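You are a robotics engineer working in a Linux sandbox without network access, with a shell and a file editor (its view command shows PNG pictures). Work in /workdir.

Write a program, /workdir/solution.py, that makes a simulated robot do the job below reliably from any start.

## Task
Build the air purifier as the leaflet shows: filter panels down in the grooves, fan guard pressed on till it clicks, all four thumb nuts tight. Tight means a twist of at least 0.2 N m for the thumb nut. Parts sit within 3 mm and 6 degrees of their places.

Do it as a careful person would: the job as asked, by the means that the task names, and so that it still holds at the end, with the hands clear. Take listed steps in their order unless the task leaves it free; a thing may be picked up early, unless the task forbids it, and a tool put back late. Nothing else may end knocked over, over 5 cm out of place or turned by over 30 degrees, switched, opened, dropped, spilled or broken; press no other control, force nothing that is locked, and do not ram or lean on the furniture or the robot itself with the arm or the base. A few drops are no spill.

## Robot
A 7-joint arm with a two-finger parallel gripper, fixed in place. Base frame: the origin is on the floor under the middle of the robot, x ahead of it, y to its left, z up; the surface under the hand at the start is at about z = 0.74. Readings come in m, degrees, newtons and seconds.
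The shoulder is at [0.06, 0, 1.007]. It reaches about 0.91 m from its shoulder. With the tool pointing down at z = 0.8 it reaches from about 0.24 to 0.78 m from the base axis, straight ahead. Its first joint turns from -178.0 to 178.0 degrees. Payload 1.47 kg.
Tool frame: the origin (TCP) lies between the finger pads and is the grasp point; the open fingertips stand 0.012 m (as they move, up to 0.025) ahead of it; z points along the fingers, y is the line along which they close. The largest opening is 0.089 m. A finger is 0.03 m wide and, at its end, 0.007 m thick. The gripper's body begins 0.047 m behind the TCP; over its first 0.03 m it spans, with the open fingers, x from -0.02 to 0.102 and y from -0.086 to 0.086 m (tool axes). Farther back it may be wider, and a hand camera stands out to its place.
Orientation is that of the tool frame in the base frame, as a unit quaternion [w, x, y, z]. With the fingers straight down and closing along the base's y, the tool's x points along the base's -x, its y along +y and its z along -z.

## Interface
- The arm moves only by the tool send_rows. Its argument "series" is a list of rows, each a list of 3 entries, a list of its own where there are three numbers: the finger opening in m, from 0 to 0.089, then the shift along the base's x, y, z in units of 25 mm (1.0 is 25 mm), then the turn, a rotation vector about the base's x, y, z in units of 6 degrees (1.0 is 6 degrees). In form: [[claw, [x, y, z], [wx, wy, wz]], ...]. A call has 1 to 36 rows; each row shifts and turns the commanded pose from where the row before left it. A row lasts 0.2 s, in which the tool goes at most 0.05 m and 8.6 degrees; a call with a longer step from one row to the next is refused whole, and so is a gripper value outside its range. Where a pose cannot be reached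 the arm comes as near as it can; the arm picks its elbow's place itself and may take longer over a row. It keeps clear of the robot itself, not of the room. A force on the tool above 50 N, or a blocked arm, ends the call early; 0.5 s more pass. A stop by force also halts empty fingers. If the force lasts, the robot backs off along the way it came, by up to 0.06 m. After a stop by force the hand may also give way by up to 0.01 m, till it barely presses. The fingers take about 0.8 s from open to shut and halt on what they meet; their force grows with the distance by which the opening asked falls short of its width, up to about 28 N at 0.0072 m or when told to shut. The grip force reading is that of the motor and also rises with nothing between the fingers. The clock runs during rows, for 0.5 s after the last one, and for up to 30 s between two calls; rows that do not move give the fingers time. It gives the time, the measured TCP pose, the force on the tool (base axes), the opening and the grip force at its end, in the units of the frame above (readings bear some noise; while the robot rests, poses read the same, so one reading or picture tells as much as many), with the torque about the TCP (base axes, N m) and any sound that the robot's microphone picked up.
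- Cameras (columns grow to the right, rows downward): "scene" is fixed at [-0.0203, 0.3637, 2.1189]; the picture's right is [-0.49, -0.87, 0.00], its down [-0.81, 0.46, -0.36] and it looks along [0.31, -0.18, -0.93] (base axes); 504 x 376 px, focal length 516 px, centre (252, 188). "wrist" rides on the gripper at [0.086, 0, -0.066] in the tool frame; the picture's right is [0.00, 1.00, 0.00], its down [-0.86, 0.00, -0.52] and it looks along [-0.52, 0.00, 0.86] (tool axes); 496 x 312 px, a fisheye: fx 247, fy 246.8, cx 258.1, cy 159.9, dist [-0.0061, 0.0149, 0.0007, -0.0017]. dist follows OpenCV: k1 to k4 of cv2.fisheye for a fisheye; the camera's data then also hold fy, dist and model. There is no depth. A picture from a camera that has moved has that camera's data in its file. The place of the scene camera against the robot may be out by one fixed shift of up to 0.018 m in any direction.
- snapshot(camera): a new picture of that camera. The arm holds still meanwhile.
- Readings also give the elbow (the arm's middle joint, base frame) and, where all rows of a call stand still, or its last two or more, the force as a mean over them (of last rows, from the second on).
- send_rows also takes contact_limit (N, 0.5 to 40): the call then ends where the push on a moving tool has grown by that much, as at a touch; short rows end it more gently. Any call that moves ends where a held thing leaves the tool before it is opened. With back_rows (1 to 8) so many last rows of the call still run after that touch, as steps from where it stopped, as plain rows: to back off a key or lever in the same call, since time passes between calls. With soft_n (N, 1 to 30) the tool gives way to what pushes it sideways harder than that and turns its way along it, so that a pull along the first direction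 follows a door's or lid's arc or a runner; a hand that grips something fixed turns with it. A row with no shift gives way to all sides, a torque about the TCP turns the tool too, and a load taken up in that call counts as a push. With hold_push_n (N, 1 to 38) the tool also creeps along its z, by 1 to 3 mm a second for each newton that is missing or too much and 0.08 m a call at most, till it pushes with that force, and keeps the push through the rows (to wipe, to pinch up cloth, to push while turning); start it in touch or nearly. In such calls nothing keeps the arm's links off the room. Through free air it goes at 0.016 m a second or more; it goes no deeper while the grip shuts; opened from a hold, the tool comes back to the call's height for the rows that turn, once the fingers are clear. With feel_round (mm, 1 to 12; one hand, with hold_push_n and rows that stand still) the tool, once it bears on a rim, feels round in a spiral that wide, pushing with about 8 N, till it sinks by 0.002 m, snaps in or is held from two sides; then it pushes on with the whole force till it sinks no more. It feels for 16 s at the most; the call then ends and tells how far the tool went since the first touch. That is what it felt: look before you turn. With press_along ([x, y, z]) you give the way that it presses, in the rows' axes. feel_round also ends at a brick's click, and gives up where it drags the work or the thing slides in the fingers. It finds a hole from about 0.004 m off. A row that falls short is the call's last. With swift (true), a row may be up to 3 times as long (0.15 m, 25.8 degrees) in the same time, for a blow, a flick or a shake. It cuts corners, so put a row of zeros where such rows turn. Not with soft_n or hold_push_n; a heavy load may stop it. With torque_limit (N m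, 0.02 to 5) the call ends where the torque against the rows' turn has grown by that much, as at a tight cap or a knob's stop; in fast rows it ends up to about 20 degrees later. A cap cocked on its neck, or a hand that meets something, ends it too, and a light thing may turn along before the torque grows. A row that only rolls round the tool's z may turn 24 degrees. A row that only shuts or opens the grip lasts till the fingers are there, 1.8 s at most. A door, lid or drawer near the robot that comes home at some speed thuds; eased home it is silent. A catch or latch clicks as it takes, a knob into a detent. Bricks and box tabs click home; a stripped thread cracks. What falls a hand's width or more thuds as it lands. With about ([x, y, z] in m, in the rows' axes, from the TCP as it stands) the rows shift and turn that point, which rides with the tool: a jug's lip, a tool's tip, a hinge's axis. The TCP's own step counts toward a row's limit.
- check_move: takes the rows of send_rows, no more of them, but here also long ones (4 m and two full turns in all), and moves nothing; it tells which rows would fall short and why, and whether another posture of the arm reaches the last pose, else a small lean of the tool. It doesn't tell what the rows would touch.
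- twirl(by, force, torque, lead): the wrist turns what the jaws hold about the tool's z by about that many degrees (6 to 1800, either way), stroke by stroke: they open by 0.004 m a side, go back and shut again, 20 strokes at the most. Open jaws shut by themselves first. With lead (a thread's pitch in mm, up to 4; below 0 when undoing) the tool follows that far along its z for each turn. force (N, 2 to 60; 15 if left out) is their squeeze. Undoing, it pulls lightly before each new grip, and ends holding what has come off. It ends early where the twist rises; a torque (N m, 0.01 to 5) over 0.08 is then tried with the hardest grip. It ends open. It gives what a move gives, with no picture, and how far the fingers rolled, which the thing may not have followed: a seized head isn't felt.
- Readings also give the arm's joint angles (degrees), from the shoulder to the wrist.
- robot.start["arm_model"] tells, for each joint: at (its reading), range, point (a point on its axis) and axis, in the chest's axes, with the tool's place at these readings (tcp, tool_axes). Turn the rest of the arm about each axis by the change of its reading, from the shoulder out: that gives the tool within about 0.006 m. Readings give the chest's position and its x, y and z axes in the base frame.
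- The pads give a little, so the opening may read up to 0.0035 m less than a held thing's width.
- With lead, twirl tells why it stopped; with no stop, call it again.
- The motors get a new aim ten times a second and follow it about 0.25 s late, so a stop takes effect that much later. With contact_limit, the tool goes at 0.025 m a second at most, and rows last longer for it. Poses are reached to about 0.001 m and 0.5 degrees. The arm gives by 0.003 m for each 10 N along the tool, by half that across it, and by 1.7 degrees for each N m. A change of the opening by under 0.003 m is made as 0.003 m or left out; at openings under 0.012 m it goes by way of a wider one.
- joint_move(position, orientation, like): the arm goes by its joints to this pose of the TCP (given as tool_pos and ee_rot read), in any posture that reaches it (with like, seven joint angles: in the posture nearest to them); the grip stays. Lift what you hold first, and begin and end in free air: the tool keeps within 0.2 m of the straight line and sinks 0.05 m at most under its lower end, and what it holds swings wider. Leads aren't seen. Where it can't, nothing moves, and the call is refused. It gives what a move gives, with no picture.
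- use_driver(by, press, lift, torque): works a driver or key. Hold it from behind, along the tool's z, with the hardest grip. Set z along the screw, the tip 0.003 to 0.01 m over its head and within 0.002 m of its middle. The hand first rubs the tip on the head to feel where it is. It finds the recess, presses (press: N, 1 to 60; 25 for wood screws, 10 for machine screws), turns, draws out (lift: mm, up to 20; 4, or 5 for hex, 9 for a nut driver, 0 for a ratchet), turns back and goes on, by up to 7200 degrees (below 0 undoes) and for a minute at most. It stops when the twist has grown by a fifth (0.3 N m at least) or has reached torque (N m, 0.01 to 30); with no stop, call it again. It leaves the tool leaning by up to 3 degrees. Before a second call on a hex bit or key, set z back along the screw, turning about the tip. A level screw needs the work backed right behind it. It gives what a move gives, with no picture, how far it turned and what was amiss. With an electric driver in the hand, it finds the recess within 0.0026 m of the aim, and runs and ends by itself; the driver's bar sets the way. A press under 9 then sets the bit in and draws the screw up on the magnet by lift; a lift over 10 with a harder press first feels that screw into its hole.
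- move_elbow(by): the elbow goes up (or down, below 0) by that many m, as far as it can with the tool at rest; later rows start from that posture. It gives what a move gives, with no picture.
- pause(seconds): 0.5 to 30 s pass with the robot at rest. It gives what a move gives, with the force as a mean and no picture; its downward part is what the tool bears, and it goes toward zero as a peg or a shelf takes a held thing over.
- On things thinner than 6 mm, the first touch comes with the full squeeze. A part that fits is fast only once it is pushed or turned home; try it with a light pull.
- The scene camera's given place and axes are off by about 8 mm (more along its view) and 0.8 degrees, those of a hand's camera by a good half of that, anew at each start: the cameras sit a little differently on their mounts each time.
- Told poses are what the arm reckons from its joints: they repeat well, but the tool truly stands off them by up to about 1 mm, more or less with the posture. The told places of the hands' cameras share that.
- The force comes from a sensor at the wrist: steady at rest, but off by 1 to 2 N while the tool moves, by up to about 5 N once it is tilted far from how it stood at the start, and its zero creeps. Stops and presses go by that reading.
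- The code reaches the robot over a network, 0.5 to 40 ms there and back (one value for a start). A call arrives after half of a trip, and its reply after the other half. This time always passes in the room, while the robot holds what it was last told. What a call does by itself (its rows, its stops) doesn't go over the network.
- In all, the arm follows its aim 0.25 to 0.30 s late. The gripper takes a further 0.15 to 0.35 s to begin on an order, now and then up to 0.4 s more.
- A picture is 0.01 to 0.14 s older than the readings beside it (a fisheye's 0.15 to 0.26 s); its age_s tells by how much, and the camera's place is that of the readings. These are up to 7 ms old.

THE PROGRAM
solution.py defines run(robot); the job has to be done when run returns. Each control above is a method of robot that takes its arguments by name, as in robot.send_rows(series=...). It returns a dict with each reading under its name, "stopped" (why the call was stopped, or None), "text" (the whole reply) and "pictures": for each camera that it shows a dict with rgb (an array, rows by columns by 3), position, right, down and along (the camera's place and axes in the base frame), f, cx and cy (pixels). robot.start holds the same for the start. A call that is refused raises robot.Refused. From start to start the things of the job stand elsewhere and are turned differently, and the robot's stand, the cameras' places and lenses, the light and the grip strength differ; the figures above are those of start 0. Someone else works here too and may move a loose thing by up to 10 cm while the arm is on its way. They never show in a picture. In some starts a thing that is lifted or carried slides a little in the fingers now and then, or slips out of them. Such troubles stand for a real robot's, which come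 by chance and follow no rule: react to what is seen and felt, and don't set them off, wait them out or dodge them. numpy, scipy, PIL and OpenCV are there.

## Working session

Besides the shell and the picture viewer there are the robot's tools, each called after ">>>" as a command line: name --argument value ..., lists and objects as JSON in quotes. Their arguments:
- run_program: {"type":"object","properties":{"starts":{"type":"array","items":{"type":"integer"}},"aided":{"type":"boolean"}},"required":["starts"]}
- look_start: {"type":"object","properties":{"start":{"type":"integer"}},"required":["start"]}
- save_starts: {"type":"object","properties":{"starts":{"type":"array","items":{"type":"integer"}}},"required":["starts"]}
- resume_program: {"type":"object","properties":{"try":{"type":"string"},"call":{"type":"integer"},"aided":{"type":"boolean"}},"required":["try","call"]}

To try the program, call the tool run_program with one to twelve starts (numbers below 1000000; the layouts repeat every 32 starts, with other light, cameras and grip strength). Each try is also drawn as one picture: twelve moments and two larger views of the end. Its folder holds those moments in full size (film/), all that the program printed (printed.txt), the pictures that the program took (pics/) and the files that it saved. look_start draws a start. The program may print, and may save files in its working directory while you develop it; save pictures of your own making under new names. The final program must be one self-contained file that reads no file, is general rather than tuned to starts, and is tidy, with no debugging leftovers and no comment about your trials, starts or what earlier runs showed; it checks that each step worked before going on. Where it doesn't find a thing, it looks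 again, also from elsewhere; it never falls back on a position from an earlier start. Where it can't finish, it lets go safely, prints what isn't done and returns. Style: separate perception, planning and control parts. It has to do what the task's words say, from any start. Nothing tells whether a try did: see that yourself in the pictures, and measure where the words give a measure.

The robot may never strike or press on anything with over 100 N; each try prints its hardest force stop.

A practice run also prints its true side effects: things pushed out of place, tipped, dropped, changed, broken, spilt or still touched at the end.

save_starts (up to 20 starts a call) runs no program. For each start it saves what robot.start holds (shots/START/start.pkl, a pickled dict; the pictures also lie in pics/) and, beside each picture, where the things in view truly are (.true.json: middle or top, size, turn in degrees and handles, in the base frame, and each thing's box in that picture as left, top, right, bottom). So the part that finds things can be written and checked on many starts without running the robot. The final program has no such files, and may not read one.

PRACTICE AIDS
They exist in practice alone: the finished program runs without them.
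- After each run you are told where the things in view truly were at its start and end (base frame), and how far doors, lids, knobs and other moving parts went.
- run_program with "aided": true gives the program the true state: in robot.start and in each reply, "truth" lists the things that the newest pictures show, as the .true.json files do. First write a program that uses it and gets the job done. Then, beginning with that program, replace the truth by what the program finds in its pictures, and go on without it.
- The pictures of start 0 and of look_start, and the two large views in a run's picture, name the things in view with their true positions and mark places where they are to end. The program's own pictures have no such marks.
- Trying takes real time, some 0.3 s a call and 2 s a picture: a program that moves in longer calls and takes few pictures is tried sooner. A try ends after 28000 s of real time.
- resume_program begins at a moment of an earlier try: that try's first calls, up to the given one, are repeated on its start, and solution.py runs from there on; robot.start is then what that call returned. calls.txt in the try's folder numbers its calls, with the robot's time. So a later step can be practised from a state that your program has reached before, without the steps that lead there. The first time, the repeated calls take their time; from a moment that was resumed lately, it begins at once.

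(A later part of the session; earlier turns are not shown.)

View /workdir/tmp/s0.png

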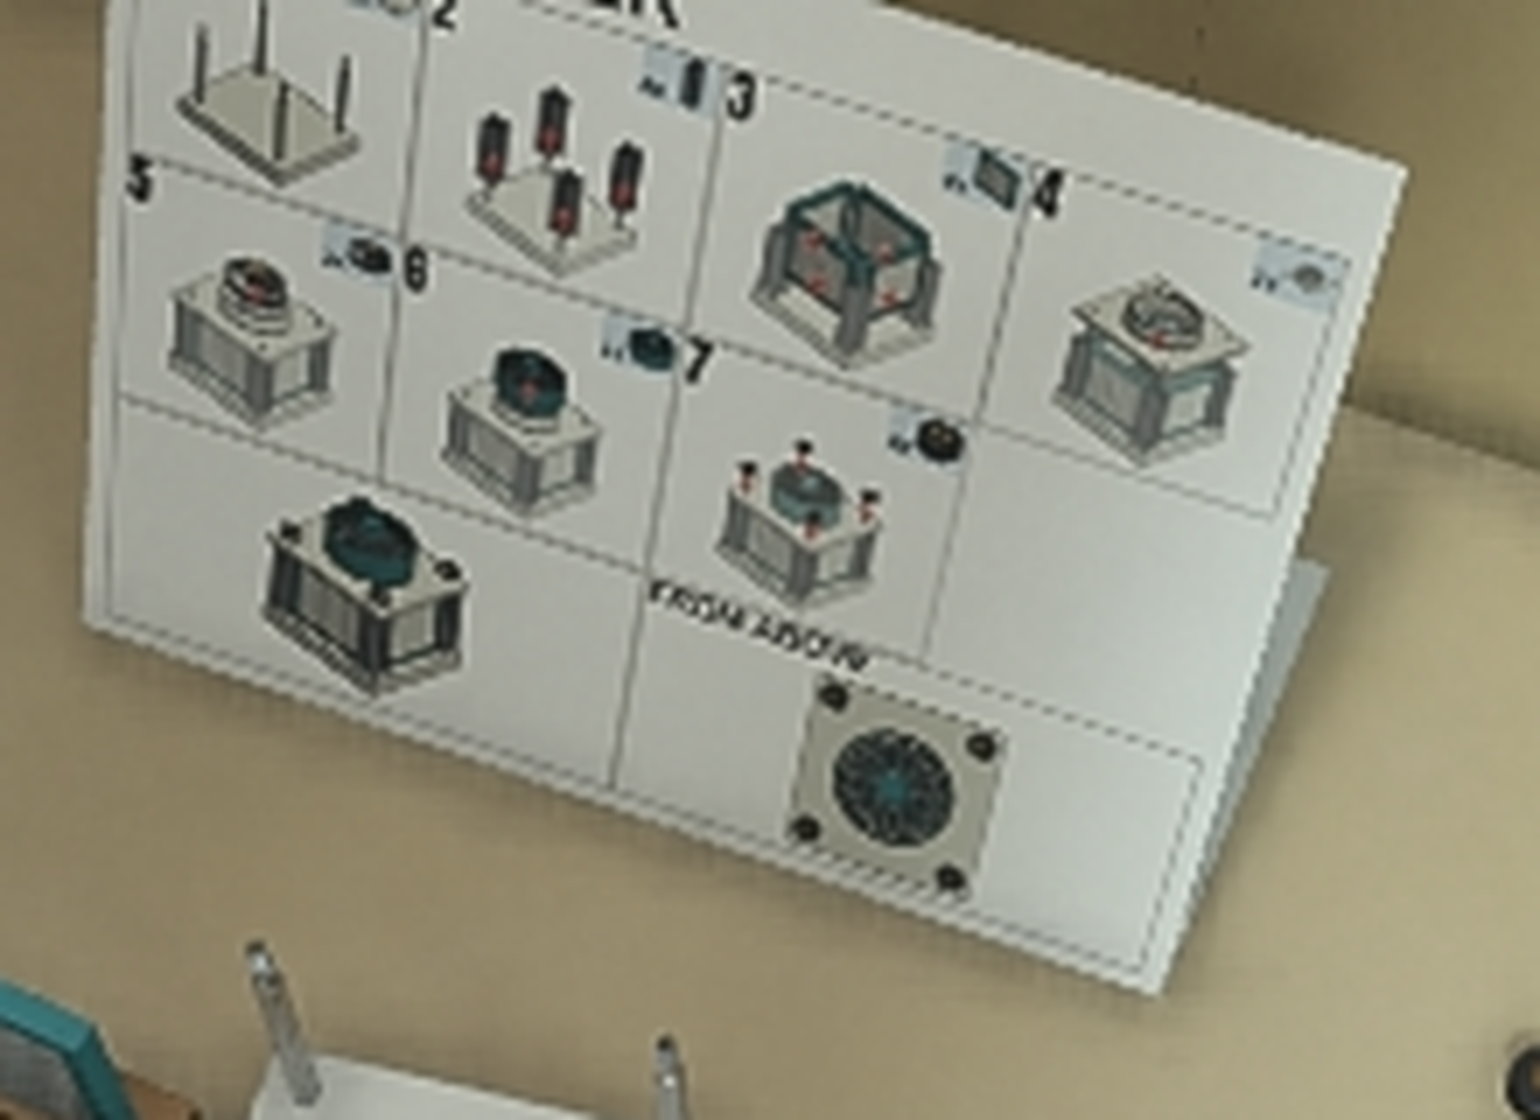

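```bash
cd /workdir; cat > solution.py <<'EOF'
import numpy as np, pickle
from scipy.spatial.transform import Rotation as Rot

def q2R(q): return Rot.from_quat([q[1],q[2],q[3],q[0]]).as_matrix()
def R2q(R):
    q=Rot.from_matrix(R).as_quat(); return [float(q[3]),float(q[0]),float(q[1]),float(q[2])]
def down(yaw, pitch=0):
    R=np.array([[-1,0,0],[0,1,0],[0,0,-1.]])
    return Rot.from_euler('z',yaw,degrees=True).as_matrix()@Rot.from_euler('y',-pitch,degrees=True).as_matrix()@R

class A:
    def __init__(s,robot):
        s.r=robot; s.last=robot.start; s.w=0.089; s.log=[]
    def go(s,p,R,**kw):
        p0=np.array(s.last['tool_pos']); R0=q2R(s.last['ee_rot'])
        d=np.array(p)-p0; rv=np.degrees(Rot.from_matrix(R@R0.T).as_rotvec())
        n=int(max(1,np.ceil(np.linalg.norm(d)/0.04),np.ceil(np.linalg.norm(rv)/8)))
        rows=[[s.w,(d/n/0.025).tolist(),(rv/n/6).tolist()]]*n+[[s.w,[0,0,0],[0,0,0]]]*2
        s.last=s.r.send_rows(series=rows,**kw)
        print('want',np.round(p,4),s.last['tool_pos'],np.round(np.degrees(Rot.from_matrix(R@q2R(s.last['ee_rot']).T).as_rotvec()),2),s.last['stopped'],s.last['joint angles'],s.last['ft_force'], list(s.last.get('pictures',{}).keys()))
        return s.last
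    def snap(s,tag,cam='wrist'):
        r=s.r.snapshot(camera=cam); r=dict(r); r['tag']=tag; r['pose']={k:s.last[k] for k in('tool_pos','ee_rot','width')}; s.log.append(r); return r

def run(robot):
    a=A(robot)
    T={}
    for t in robot.start['truth']: T.setdefault(t['name'],[]).append(t)
    r=a.go([0.50,0.08,1.08],down(0,0)); print(r['text'])
    r=a.snap('leaf'); print(r['text'], r.keys())
    a.go([0.62,0.08,1.0],down(0,10)); a.snap('leaf')
    a.go([0.64,0.18,1.02],down(0,15)); a.snap('leaf')
    a.go([0.64,-0.02,1.02],down(0,15)); a.snap('leaf')
    def around(name,c,ztcp,views):
        for yaw,pitch,dx in views:
            R=down(yaw,pitch)
            e=np.array([np.cos(np.radians(yaw)),np.sin(np.radians(yaw)),0])
            p=np.array([c[0],c[1],ztcp])+e*dx
            a.go(p,R); a.snap(name)
    def up(c):
        p=list(a.last['tool_pos']); p[2]=0.97; a.go(p,down(0)); a.go([c[0],c[1],0.97],down(0))
    c=[0.478,0.077]; up(c)
    around('base',c,0.92,[(0,0,0.0),(0,0,0.08),(60,0,0.0),(60,0,0.08),(120,0,0.05),(60,0,0.05),(0,0,-0.06)])
    c=[0.365,0.383]; up(c)
    around('post',c,0.87,[(0,0,0.0),(0,0,0.08),(70,0,0.0),(70,0,0.06),(70,-25,0.02)])
    c=[0.322,0.269]; up(c)
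    around('panel',c,0.875,[(0,0,0.0),(0,0,0.08),(0,0,-0.05),(86,0,0.0),(86,0,0.08)])
    c=[0.551,-0.216]; up(c)
    around('deck',c,0.83,[(0,0,0.0),(0,0,0.08),(-60,0,0.08),(-60,0,0.0),(0,0,-0.05)])
    c=[0.354,-0.127]; up(c)
    around('fan',c,0.815,[(0,0,0.0),(0,0,0.07),(0,0,-0.05),(-40,0,0.0)])
    c=[0.347,-0.27]; up(c)
    around('guard',c,0.83,[(0,0,0.0),(0,0,0.08),(0,0,-0.05),(-40,0,0.0)])
    c=[0.538,-0.369]; up(c)
    around('nut',c,0.785,[(0,0,0.0),(0,0,0.07),(0,0,-0.04),(-60,0,0.0)])
    up(c)
    pickle.dump(a.log,open('log.pkl','wb'))
EOF
```

```text
(no output)
```

>>> run_program --starts '[9]' --aided true

```text
start 9: the program ran to its end; ended at 103 s after 92 calls; force stops 0; side effects: none; picture: runs/003_start9/film.png
truly, at the start (base frame, m): purifier base middle [0.478, 0.077, 0.807], turned 8.0 degrees; corner post middle [0.365, 0.383, 0.785], turned 160.0 degrees; corner post middle [0.62, 0.373, 0.785], turned 164.0 degrees; corner post middle [0.513, 0.382, 0.785], turned 60.0 degrees; corner post middle [0.597, 0.427, 0.785], turned 6.0 degrees; filter panel middle [0.322, 0.269, 0.794], turned -94.0 degrees; filter panel middle [0.382, 0.265, 0.794], turned -94.0 degrees; filter panel middle [0.442, 0.261, 0.794], turned -94.0 degrees; filter panel middle [0.502, 0.257, 0.794], turned -94.0 degrees; fan deck middle [0.551, -0.216, 0.755], turned -88.0 degrees; fan unit middle [0.354, -0.127, 0.756], turned 83.0 degrees; fan guard middle [0.347, -0.27, 0.766], turned -80.0 degrees; thumb nut middle [0.689, -0.372, 0.748], turned 146.0 degrees; thumb nut middle [0.538, -0.369, 0.748], turned 36.0 degrees; thumb nut middle [0.654, -0.441, 0.748], turned 22.0 degrees; thumb nut middle [0.708, -0.237, 0.748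], turned -78.0 degrees
truly, at the end (base frame, m): purifier base middle [0.478, 0.077, 0.807], turned 8.0 degrees; corner post middle [0.365, 0.383, 0.785], turned 160.0 degrees; corner post middle [0.62, 0.373, 0.785], turned 164.0 degrees; corner post middle [0.513, 0.382, 0.785], turned 60.0 degrees; corner post middle [0.597, 0.427, 0.785], turned 6.0 degrees; filter panel middle [0.322, 0.269, 0.794], turned -94.0 degrees; filter panel middle [0.382, 0.265, 0.794], turned -94.0 degrees; filter panel middle [0.442, 0.261, 0.794], turned -94.0 degrees; filter panel middle [0.502, 0.257, 0.794], turned -94.0 degrees; fan deck middle [0.551, -0.216, 0.755], turned -88.0 degrees; fan unit middle [0.354, -0.127, 0.756], turned 83.0 degrees; fan guard middle [0.406, -0.24, 0.766], turned -81.0 degrees; thumb nut middle [0.689, -0.372, 0.748], turned 146.0 degrees; thumb nut middle [0.538, -0.369, 0.748], turned 36.0 degrees; thumb nut middle [0.654, -0.441, 0.748], turned 22.0 degrees; thumb nut middle [0.708, -0.237, 0.748], turned -78.0 degrees
3, -0.1268, 0.8146] [0.23 0.23 0.23] None [-103.3, 96.5, 101.0, 138.3, -86.3, 102.1, -145.1] [-0.4, -0.1, 0.1] []
want [ 0.304 -0.127  0.815] [0.3038, -0.1274, 0.8144] [-0.11  0.    0.  ] None [-130.9, 97.8, 102.9, 159.1, -80.7, 101.8, -151.7] [-0.5, 0.1, -0.4] []
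want [ 0.354 -0.127  0.815] [0.3545, -0.1271, 0.8161] [ 0.07 -0.15 -0.27] None [-118.9, 92.0, 101.4, 150.5, -80.9, 97.5, -108.3] [-0.5, 0.1, -0.1] []
want [ 0.3545 -0.1271  0.97  ] [0.3541, -0.1269, 0.9699] [-0.34  0.    0.11] None [-109.0, 87.5, 126.8, 136.8, -59.5, 112.0, -145.0] [-0.2, 0.0, 0.1] []
want [ 0.347 -0.27   0.97 ] [0.3465, -0.2703, 0.9698] [ 0.46 -0.11  0.11] None [-115.2, 90.9, 124.0, 124.1, -70.5, 118.3, -166.4] [-0.3, 0.1, -0.1] []
want [ 0.347 -0.27   0.83 ] [0.3466, -0.2691, 0.8292] [0.11 0.23 0.23] None [-124.6, 99.7, 104.6, 136.1, -86.5, 106.9, -169.0] [-0.2, 0.3, -0.3] []
want [ 0.427 -0.27   0.83 ] [0.428, -0.2708, 0.8306] [-0.46  0.   -0.46] None [-108.6, 96.4, 103.6, 122.8, -87.7, 104.8, -166.6] [-0.6, 0.3, 0.0] []
want [ 0.297 -0.27   0.83 ] [0.296, -0.2696, 0.8297] [ 0.   -0.34  0.  ] None [-135.8, 97.6, 104.3, 142.5, -83.2, 105.0, -173.4] [-0.1, 0.3, 0.1] []
want [ 0.347 -0.27   0.83 ] [0.3482, -0.2709, 0.8301] [0.04 0.11 0.39] None [-125.6, 94.0, 102.8, 135.7, -83.7, 101.7, -129.3] [-0.3, 0.0, 0.1] []
want [ 0.3482 -0.2709  0.97  ] [0.3473, -0.2699, 0.9698] [ 0.    0.23 -0.11] None [-118.1, 86.6, 121.9, 124.3, -67.9, 113.6, -168.2] [-0.4, 0.3, -0.2] []
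want [ 0.538 -0.369  0.97 ] [0.4812, -0.34, 0.9696] [ 0.23  0.11 -0.11] None [-87.6, 92.3, 124.1, 93.3, -90.7, 124.1, -175.4] [-0.4, 0.0, -0.1] []
want [ 0.538 -0.369  0.785] [0.4826, -0.3415, 0.9587] [ 0.11 -0.23  0.46] None [-88.0, 93.0, 122.9, 93.7, -91.3, 123.2, -175.1] [-0.4, -0.1, -0.1] []
want [ 0.608 -0.369  0.785] [0.4874, -0.3432, 0.9518] [ 0.11 -0.11  0.46] None [-87.7, 93.2, 122.1, 93.4, -91.9, 122.3, -175.5] [-0.3, 0.0, 0.1] []
want [ 0.498 -0.369  0.785] [0.4862, -0.3454, 0.9399] [-0.34 -0.34  0.92] None [-88.5, 94.2, 121.0, 93.9, -92.1, 121.5, -175.3] [-0.1, 0.3, 0.0] []
want [ 0.538 -0.369  0.785] [0.5381, -0.37, 0.7844] [-0.1   0.06  0.  ] None [-87.0, 100.4, 103.9, 88.6, -101.0, 103.3, -120.9] [-0.3, 0.1, 0.3] []
want [ 0.5381 -0.37    0.97  ] [0.5387, -0.3691, 0.9502] [0.   0.34 6.65] None [-81.0, 85.0, 114.2, 78.1, -90.0, 114.4, -175.2] [-0.2, 0.1, -0.3] []
want [ 0.538 -0.369  0.97 ] [0.5386, -0.3691, 0.9499] [0.   0.34 6.77] None [-81.0, 85.1, 114.2, 78.1, -90.1, 114.4, -175.1] [0.0, 0.2, 0.1] []
```

```bash
cd /workdir; ls runs/003_start9 runs/003_start9/pics | head -30; cut -c1-170 runs/003_start9/printed.txt | head -80; head -8 runs/003_start9/calls.txt | cut -c1-200
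```

```text
runs/003_start9:
calls.txt
film
film.png
log.pkl
pics
printed.txt
solution.py

runs/003_start9/pics:
000_scene.json
000_scene.png
000_wrist.json
000_wrist.png
002_wrist.json
002_wrist.png
004_wrist.json
004_wrist.png
007_wrist.json
007_wrist.png
009_wrist.json
009_wrist.png
014_wrist.json
014_wrist.png
016_wrist.json
016_wrist.png
019_wrist.json
019_wrist.png
021_wrist.json
021_wrist.png
want [0.5  0.08 1.08] [0.5004, 0.0804, 1.0795] [0. 0. 0.] None [32.0, -6.5, -20.3, 105.1, -2.3, 81.0, -167.7] [-0.1, 0.2, -0.1] []
time_s: 2.2
tool_pos: [0.5004, 0.0804, 1.0795]
ee_rot: [0.0, 0.0, 1.0, 0.0]
ft_force: [-0.1, 0.2, -0.1]
mean force: [0.17, -0.12, -0.22]
moment: [-0.03, -0.02, 0.0]
width: 0.0887
grip_force: 0.1
joint angles: [32.0, -6.5, -20.3, 105.1, -2.3, 81.0, -167.7]
elbow: [0.0831, -0.007, 1.304]
joints allow a turn about the tool's z of: [340.0, -10.0]
chest position: [-0.0002, -0.0001, 1.0069]
chest axes: [[1.0, 0.0, 0.0], [0.0, 1.0, 0.0], [0.0, 0.0, 1.0]]
taken dict_keys(['stopped', 'text', 'taken', 'truth', 'pictures', 'tag', 'pose'])
want [0.62 0.08 1.  ] [0.6198, 0.08, 0.9997] [-0.01 -0.02  0.11] None [28.4, 10.5, -21.5, 102.3, 2.9, 58.1, -173.6] [0.1, -0.1, 0.3] []
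want [0.64 0.18 1.02] [0.6398, 0.1798, 1.0201] [ 0.14  0.06 -0.21] None [33.7, 14.9, -17.0, 94.6, -0.3, 56.8, -162.3] [0.2, -0.1, 0.2] []
want [ 0.64 -0.02  1.02] [0.6396, -0.0206, 1.0211] [-0.04 -0.18  0.34] None [-43.6, 11.8, 45.2, 102.0, -10.1, 55.1, -175.1] [0.1, 0.2, -0.1] []
want [ 0.6396 -0.0206  0.97  ] [0.6397, -0.0207, 0.9696] [-0.11  0.11 -0.11] None [-34.9, 26.6, 41.7, 88.2, -18.2, 72.0, -170.8] [0.2, 0.0, -0.1] []
want [0.478 0.077 0.97 ] [0.4782, 0.0767, 0.9703] [-0.11  0.11 -0.11] None [-27.8, -10.6, 36.1, 125.6, 7.1, 63.0, -175.5] [-0.1, 0.0, -0.1] []
want [0.478 0.077 0.92 ] [0.478, 0.0775, 0.9195] [-0.11  0.11 -0.11] None [-27.1, -6.6, 36.8, 131.0, 5.0, 54.3, -173.5] [-0.1, 0.0, -0.3] []
want [0.558 0.077 0.92 ] [0.5586, 0.0764, 0.92] [ 0.11 -0.34 -0.11] None [-25.5, 11.6, 36.3, 113.2, -8.1, 58.0, -165.5] [-0.3, 0.1, -0.4] []
want [0.478 0.077 0.92 ] [0.4778, 0.0771, 0.9202] [-0.11  0.2   0.1 ] None [-60.7, 94.3, 117.0, 123.5, -78.2, 114.6, -175.5] [-0.2, 0.0, -0.2] []
want [0.518  0.1463 0.92  ] [0.5175, 0.1469, 0.9204] [-0.06  0.1   0.1 ] None [-47.1, 89.9, 113.6, 112.3, -80.6, 111.6, -172.9] [-0.2, 0.1, -0.1] []
want [0.453  0.1203 0.92  ] [0.5131, 0.1449, 0.92] [-2.700e-01  2.000e-02  5.666e+01] None [-42.2, 100.9, 121.3, 113.1, -88.3, 122.8, -175.1] [-0.3, -0.2, -0.4] []
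want [0.503  0.1203 0.92  ] [0.5032, 0.1206, 0.92] [ 0.13 -0.45 -0.41] None [-47.0, 100.4, 120.8, 115.9, -85.8, 122.5, -173.1] [0.1, 0.2, -0.1] []
want [0.418 0.077 0.92 ] [0.418, 0.0768, 0.9198] [0.34 0.23 0.  ] None [-64.2, 99.9, 121.0, 134.2, -75.0, 119.1, -109.0] [0.0, 0.1, -0.2] []
want [0.418  0.0768 0.97  ] [0.4179, 0.0768, 0.9705] [-0.23 -0.11 -0.11] None [-61.0, 94.7, 127.1, 128.4, -68.6, 121.4, -108.1] [-0.2, 0.3, 0.0] []
want [0.365 0.383 0.97 ] [0.3649, 0.3826, 0.9697] [ 0.11 -0.23  0.  ] None [-13.9, 76.4, 111.7, 105.7, -70.0, 106.5, -82.6] [0.0, 0.3, -0.1] []
want [0.365 0.383 0.87 ] [0.3647, 0.383, 0.8696] [0.   0.23 0.11] None [-17.1, 83.7, 102.5, 114.4, -79.2, 98.7, -81.1] [0.0, 0.2, -0.3] []
want [0.445 0.383 0.87 ] [0.4456, 0.3829, 0.8702] [0.11 0.   0.11] None [-15.2, 83.2, 100.7, 101.6, -81.1, 99.1, -92.1] [-0.5, 0.0, -0.3] []
want [0.365 0.383 0.87 ] [0.3644, 0.3834, 0.8701] [ 0.04 -0.25  0.11] None [-16.0, 86.9, 104.3, 113.8, -80.9, 101.9, -150.8] [-0.2, -0.1, -0.1] []
want [0.3855 0.4394 0.87  ] [0.3858, 0.4387, 0.8703] [ 0.09  0.07 -0.05] None [-5.6, 85.1, 102.0, 100.8, -82.8, 100.9, -153.6] [-0.1, 0.2, -0.4] []
want [0.3718 0.4018 0.87  ] [0.3717, 0.4019, 0.8697] [ 0.23  0.04 -0.08] None [8.3, 79.5, 95.9, 80.4, -70.9, 121.0, -156.9] [0.0, 0.4, -0.3] []
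want [0.3717 0.4019 0.97  ] [0.3713, 0.4023, 0.9696] [0.   0.34 0.11] None [-12.0, 71.4, 107.5, 102.2, -68.0, 102.2, -84.5] [0.0, 0.1, -0.2] []
want [0.322 0.269 0.97 ] [0.3226, 0.2691, 0.9697] [0.   0.   0.11] None [-36.3, 79.7, 120.4, 128.2, -62.1, 106.3, -81.1] [-0.1, 0.0, -0.3] []
want [0.322 0.269 0.875] [0.3221, 0.2688, 0.8756] [ 0.23 -0.11 -0.34] None [-39.7, 85.6, 108.4, 136.9, -73.2, 99.3, -81.0] [-0.4, 0.1, -0.2] []
want [0.402 0.269 0.875] [0.4018, 0.2694, 0.8743] [-0.34 -0.11  0.  ] None [-38.2, 85.8, 105.8, 125.6, -77.1, 100.0, -90.9] [0.0, -0.1, -0.3] []
want [0.272 0.269 0.875] [0.2721, 0.2689, 0.8752] [0.23 0.23 0.  ] None [-39.1, 86.0, 110.4, 143.3, -71.2, 98.9, -73.6] [-0.1, 0.2, -0.1] []
want [0.322 0.269 0.875] [0.3213, 0.2688, 0.8754] [-0.01 -0.32  0.13] None [-36.6, 94.5, 111.0, 136.6, -77.2, 107.6, -164.6] [-0.3, -0.4, -0.1] []
want [0.3276 0.3488 0.875 ] [0.3283, 0.3491, 0.8754] [0.01 0.16 0.13] None [-21.5, 90.4, 107.8, 124.2, -80.1, 104.9, -161.9] [0.0, 0.0, -0.3] []
want [0.3283 0.3491 0.97  ] [0.3284, 0.349, 0.9696] [ 0.23 -0.23 -0.11] None [-21.4, 75.1, 114.0, 116.1, -65.1, 104.0, -79.1] [-0.2, 0.2, -0.3] []
want [ 0.551 -0.216  0.97 ] [0.5506, -0.2156, 0.9702] [ 0.   -0.23 -0.11] None [-73.3, 91.9, 123.7, 94.1, -89.5, 123.9, -159.7] [-0.2, 0.0, -0.4] []
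want [ 0.551 -0.216  0.83 ] [0.5506, -0.2158, 0.8301] [-0.11  0.34 -0.11] None [-83.5, 98.2, 105.7, 105.5, -93.9, 107.0, -159.8] [-0.3, -0.1, -0.1] []
want [ 0.631 -0.216  0.83 ] [0.6311, -0.2164, 0.83] [0.11 0.11 0.34] None [-68.3, 94.4, 105.0, 85.4, -95.8, 104.4, -163.9] [-0.3, 0.0, -0.3] []
want [ 0.591  -0.2853  0.83  ] [0.5914, -0.2856, 0.8294] [-0.24  0.27  0.  ] None [-76.7, 96.5, 106.8, 87.6, -97.3, 106.1, -111.1] [-0.2, 0.1, -0.1] []
want [ 0.551 -0.216  0.83 ] [0.5507, -0.2152, 0.8303] [-0.02 -0.26  0.  ] None [-82.6, 99.3, 106.9, 105.1, -94.8, 108.8, -99.7] [-0.1, 0.0, 0.0] []
want [ 0.501 -0.216  0.83 ] [0.5012, -0.2161, 0.8304] [0.11 0.11 0.  ] None [-93.1, 96.8, 104.1, 115.7, -90.2, 105.5, -158.2] [-0.4, 0.0, 0.0] []
want [ 0.5012 -0.2161  0.97  ] [0.5009, -0.2162, 0.97] [0.11 0.11 0.  ] None [-87.0, 85.5, 117.9, 105.1, -77.6, 115.4, -158.0] [-0.3, -0.2, -0.1] []
want [ 0.354 -0.127  0.97 ] [0.3541, -0.1274, 0.9692] [ 0.   -0.34  0.11] None [-104.2, 93.0, 128.4, 136.1, -62.1, 118.1, -141.9] [-0.4, 0.0, -0.1] []
want [ 0.354 -0.127  0.815] [0.3539, -0.1271, 0.8157] [-0.34  0.   -0.34] None [-117.8, 99.3, 102.3, 150.5, -83.7, 103.9, -147.9] [-0.4, 0.2, 0.0] []
want [ 0.424 -0.127  0.815] [0.4243, -0.1268, 0.8146] [0.23 0.23 0.23] None [-103.3, 96.5, 101.0, 138.3, -86.3, 102.1, -145.1] [-0.4, -0.1, 0.1] []
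want [ 0.304 -0.127  0.815] [0.3038, -0.1274, 0.8144] [-0.11  0.    0.  ] None [-130.9, 97.8, 102.9, 159.1, -80.7, 101.8, -151.7] [-0.5, 0.1, -0.4] []
want [ 0.354 -0.127  0.815] [0.3545, -0.1271, 0.8161] [ 0.07 -0.15 -0.27] None [-118.9, 92.0, 101.4, 150.5, -80.9, 97.5, -108.3] [-0.5, 0.1, -0.1] []
want [ 0.3545 -0.1271  0.97  ] [0.3541, -0.1269, 0.9699] [-0.34  0.    0.11] None [-109.0, 87.5, 126.8, 136.8, -59.5, 112.0, -145.0] [-0.2, 0.0, 0.1] []
want [ 0.347 -0.27   0.97 ] [0.3465, -0.2703, 0.9698] [ 0.46 -0.11  0.11] None [-115.2, 90.9, 124.0, 124.1, -70.5, 118.3, -166.4] [-0.3, 0.1, -0.1] []
want [ 0.347 -0.27   0.83 ] [0.3466, -0.2691, 0.8292] [0.11 0.23 0.23] None [-124.6, 99.7, 104.6, 136.1, -86.5, 106.9, -169.0] [-0.2, 0.3, -0.3] []
want [ 0.427 -0.27   0.83 ] [0.428, -0.2708, 0.8306] [-0.46  0.   -0.46] None [-108.6, 96.4, 103.6, 122.8, -87.7, 104.8, -166.6] [-0.6, 0.3, 0.0] []
want [ 0.297 -0.27   0.83 ] [0.296, -0.2696, 0.8297] [ 0.   -0.34  0.  ] None [-135.8, 97.6, 104.3, 142.5, -83.2, 105.0, -173.4] [-0.1, 0.3, 0.1] []
want [ 0.347 -0.27   0.83 ] [0.3482, -0.2709, 0.8301] [0.04 0.11 0.39] None [-125.6, 94.0, 102.8, 135.7, -83.7, 101.7, -129.3] [-0.3, 0.0, 0.1] []
want [ 0.3482 -0.2709  0.97  ] [0.3473, -0.2699, 0.9698] [ 0.    0.23 -0.11] None [-118.1, 86.6, 121.9, 124.3, -67.9, 113.6, -168.2] [-0.4, 0.3, -0.2] []
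want [ 0.538 -0.369  0.97 ] [0.4812, -0.34, 0.9696] [ 0.23  0.11 -0.11] None [-87.6, 92.3, 124.1, 93.3, -90.7, 124.1, -175.4] [-0.4, 0.0, -0.1] []
want [ 0.538 -0.369  0.785] [0.4826, -0.3415, 0.9587] [ 0.11 -0.23  0.46] None [-88.0, 93.0, 122.9, 93.7, -91.3, 123.2, -175.1] [-0.4, -0.1, -0.1] []
want [ 0.608 -0.369  0.785] [0.4874, -0.3432, 0.9518] [ 0.11 -0.11  0.46] None [-87.7, 93.2, 122.1, 93.4, -91.9, 122.3, -175.5] [-0.3, 0.0, 0.1] []
want [ 0.498 -0.369  0.785] [0.4862, -0.3454, 0.9399] [-0.34 -0.34  0.92] None [-88.5, 94.2, 121.0, 93.9, -92.1, 121.5, -175.3] [-0.1, 0.3, 0.0] []
want [ 0.538 -0.369  0.785] [0.5381, -0.37, 0.7844] [-0.1   0.06  0.  ] None [-87.0, 100.4, 103.9, 88.6, -101.0, 103.3, -120.9] [-0.3, 0.1, 0.3] []
want [ 0.5381 -0.37    0.97  ] [0.5387, -0.3691, 0.9502] [0.   0.34 6.65] None [-81.0, 85.0, 114.2, 78.1, -90.0, 114.4, -175.2] [-0.2, 0.1, -0.3] []
want [ 0.538 -0.369  0.97 ] [0.5386, -0.3691, 0.9499] [0.   0.34 6.77] None [-81.0, 85.1, 114.2, 78.1, -90.1, 114.4, -175.1] [0.0, 0.2, 0.1] []
1 2.2 s send_rows
2 2.2 s snapshot
3 4.0 s send_rows
4 4.1 s snapshot
5 5.7 s send_rows
6 5.7 s snapshot
7 7.8 s send_rows
8 7.8 s snapshot
```

View /workdir/runs/003_start9/film.png

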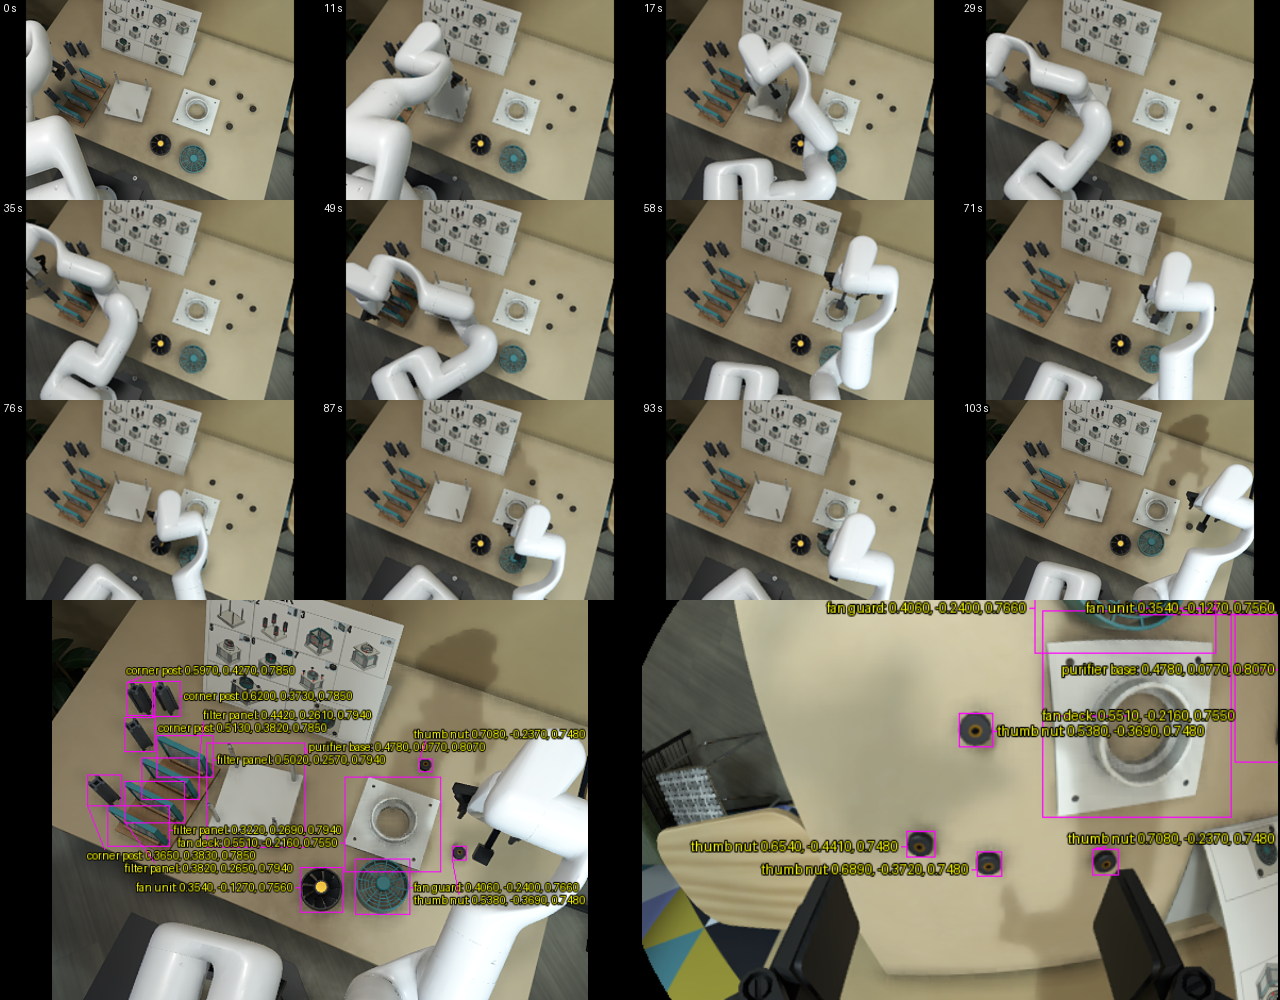

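```bash
cd /workdir; cat > dev.py <<'EOF'
import pickle, numpy as np, cv2
from PIL import Image
def sheet(ims, path, cols=2, scale=2, gain=1.0):
    ims=[cv2.resize(np.clip(i.astype(np.float32)*gain,0,255).astype(np.uint8),None,fx=scale,fy=scale,interpolation=cv2.INTER_CUBIC) if scale!=1 else i for i in ims]
    h=max(i.shape[0] for i in ims); w=max(i.shape[1] for i in ims)
    rows=(len(ims)+cols-1)//cols
    W=np.zeros((rows*h,cols*w,3),np.uint8)
    for k,i in enumerate(ims):
        W[(k//cols)*h:(k//cols)*h+i.shape[0],(k%cols)*w:(k%cols)*w+i.shape[1]]=i
    Image.fromarray(W).save(path)
EOF
python3 -c "
from dev import *
L=pickle.load(open('runs/003_start9/log.pkl','rb'))
for i,r in enumerate(L): print(i,r['tag'],end='; ')
g=lambda i:L[i]['pictures']['wrist']['rgb']
sheet([g(i)[::-1,::-1] for i in (1,2,3,0)],'tmp/a.png',2,2)
sheet([g(i) for i in (4,5,7,10)],'tmp/b.png',2,2)
sheet([g(i) for i in (11,12,14,15)],'tmp/c.png',2,2,1.3)
"
```

```text
0 leaf; 1 leaf; 2 leaf; 3 leaf; 4 base; 5 base; 6 base; 7 base; 8 base; 9 base; 10 base; 11 post; 12 post; 13 post; 14 post; 15 post; 16 panel; 17 panel; 18 panel; 19 panel; 20 panel; 21 deck; 22 deck; 23 deck; 24 deck; 25 deck; 26 fan; 27 fan; 28 fan; 29 fan; 30 guard; 31 guard; 32 guard; 33 guard; 34 nut; 35 nut; 36 nut; 37 nut; 
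```

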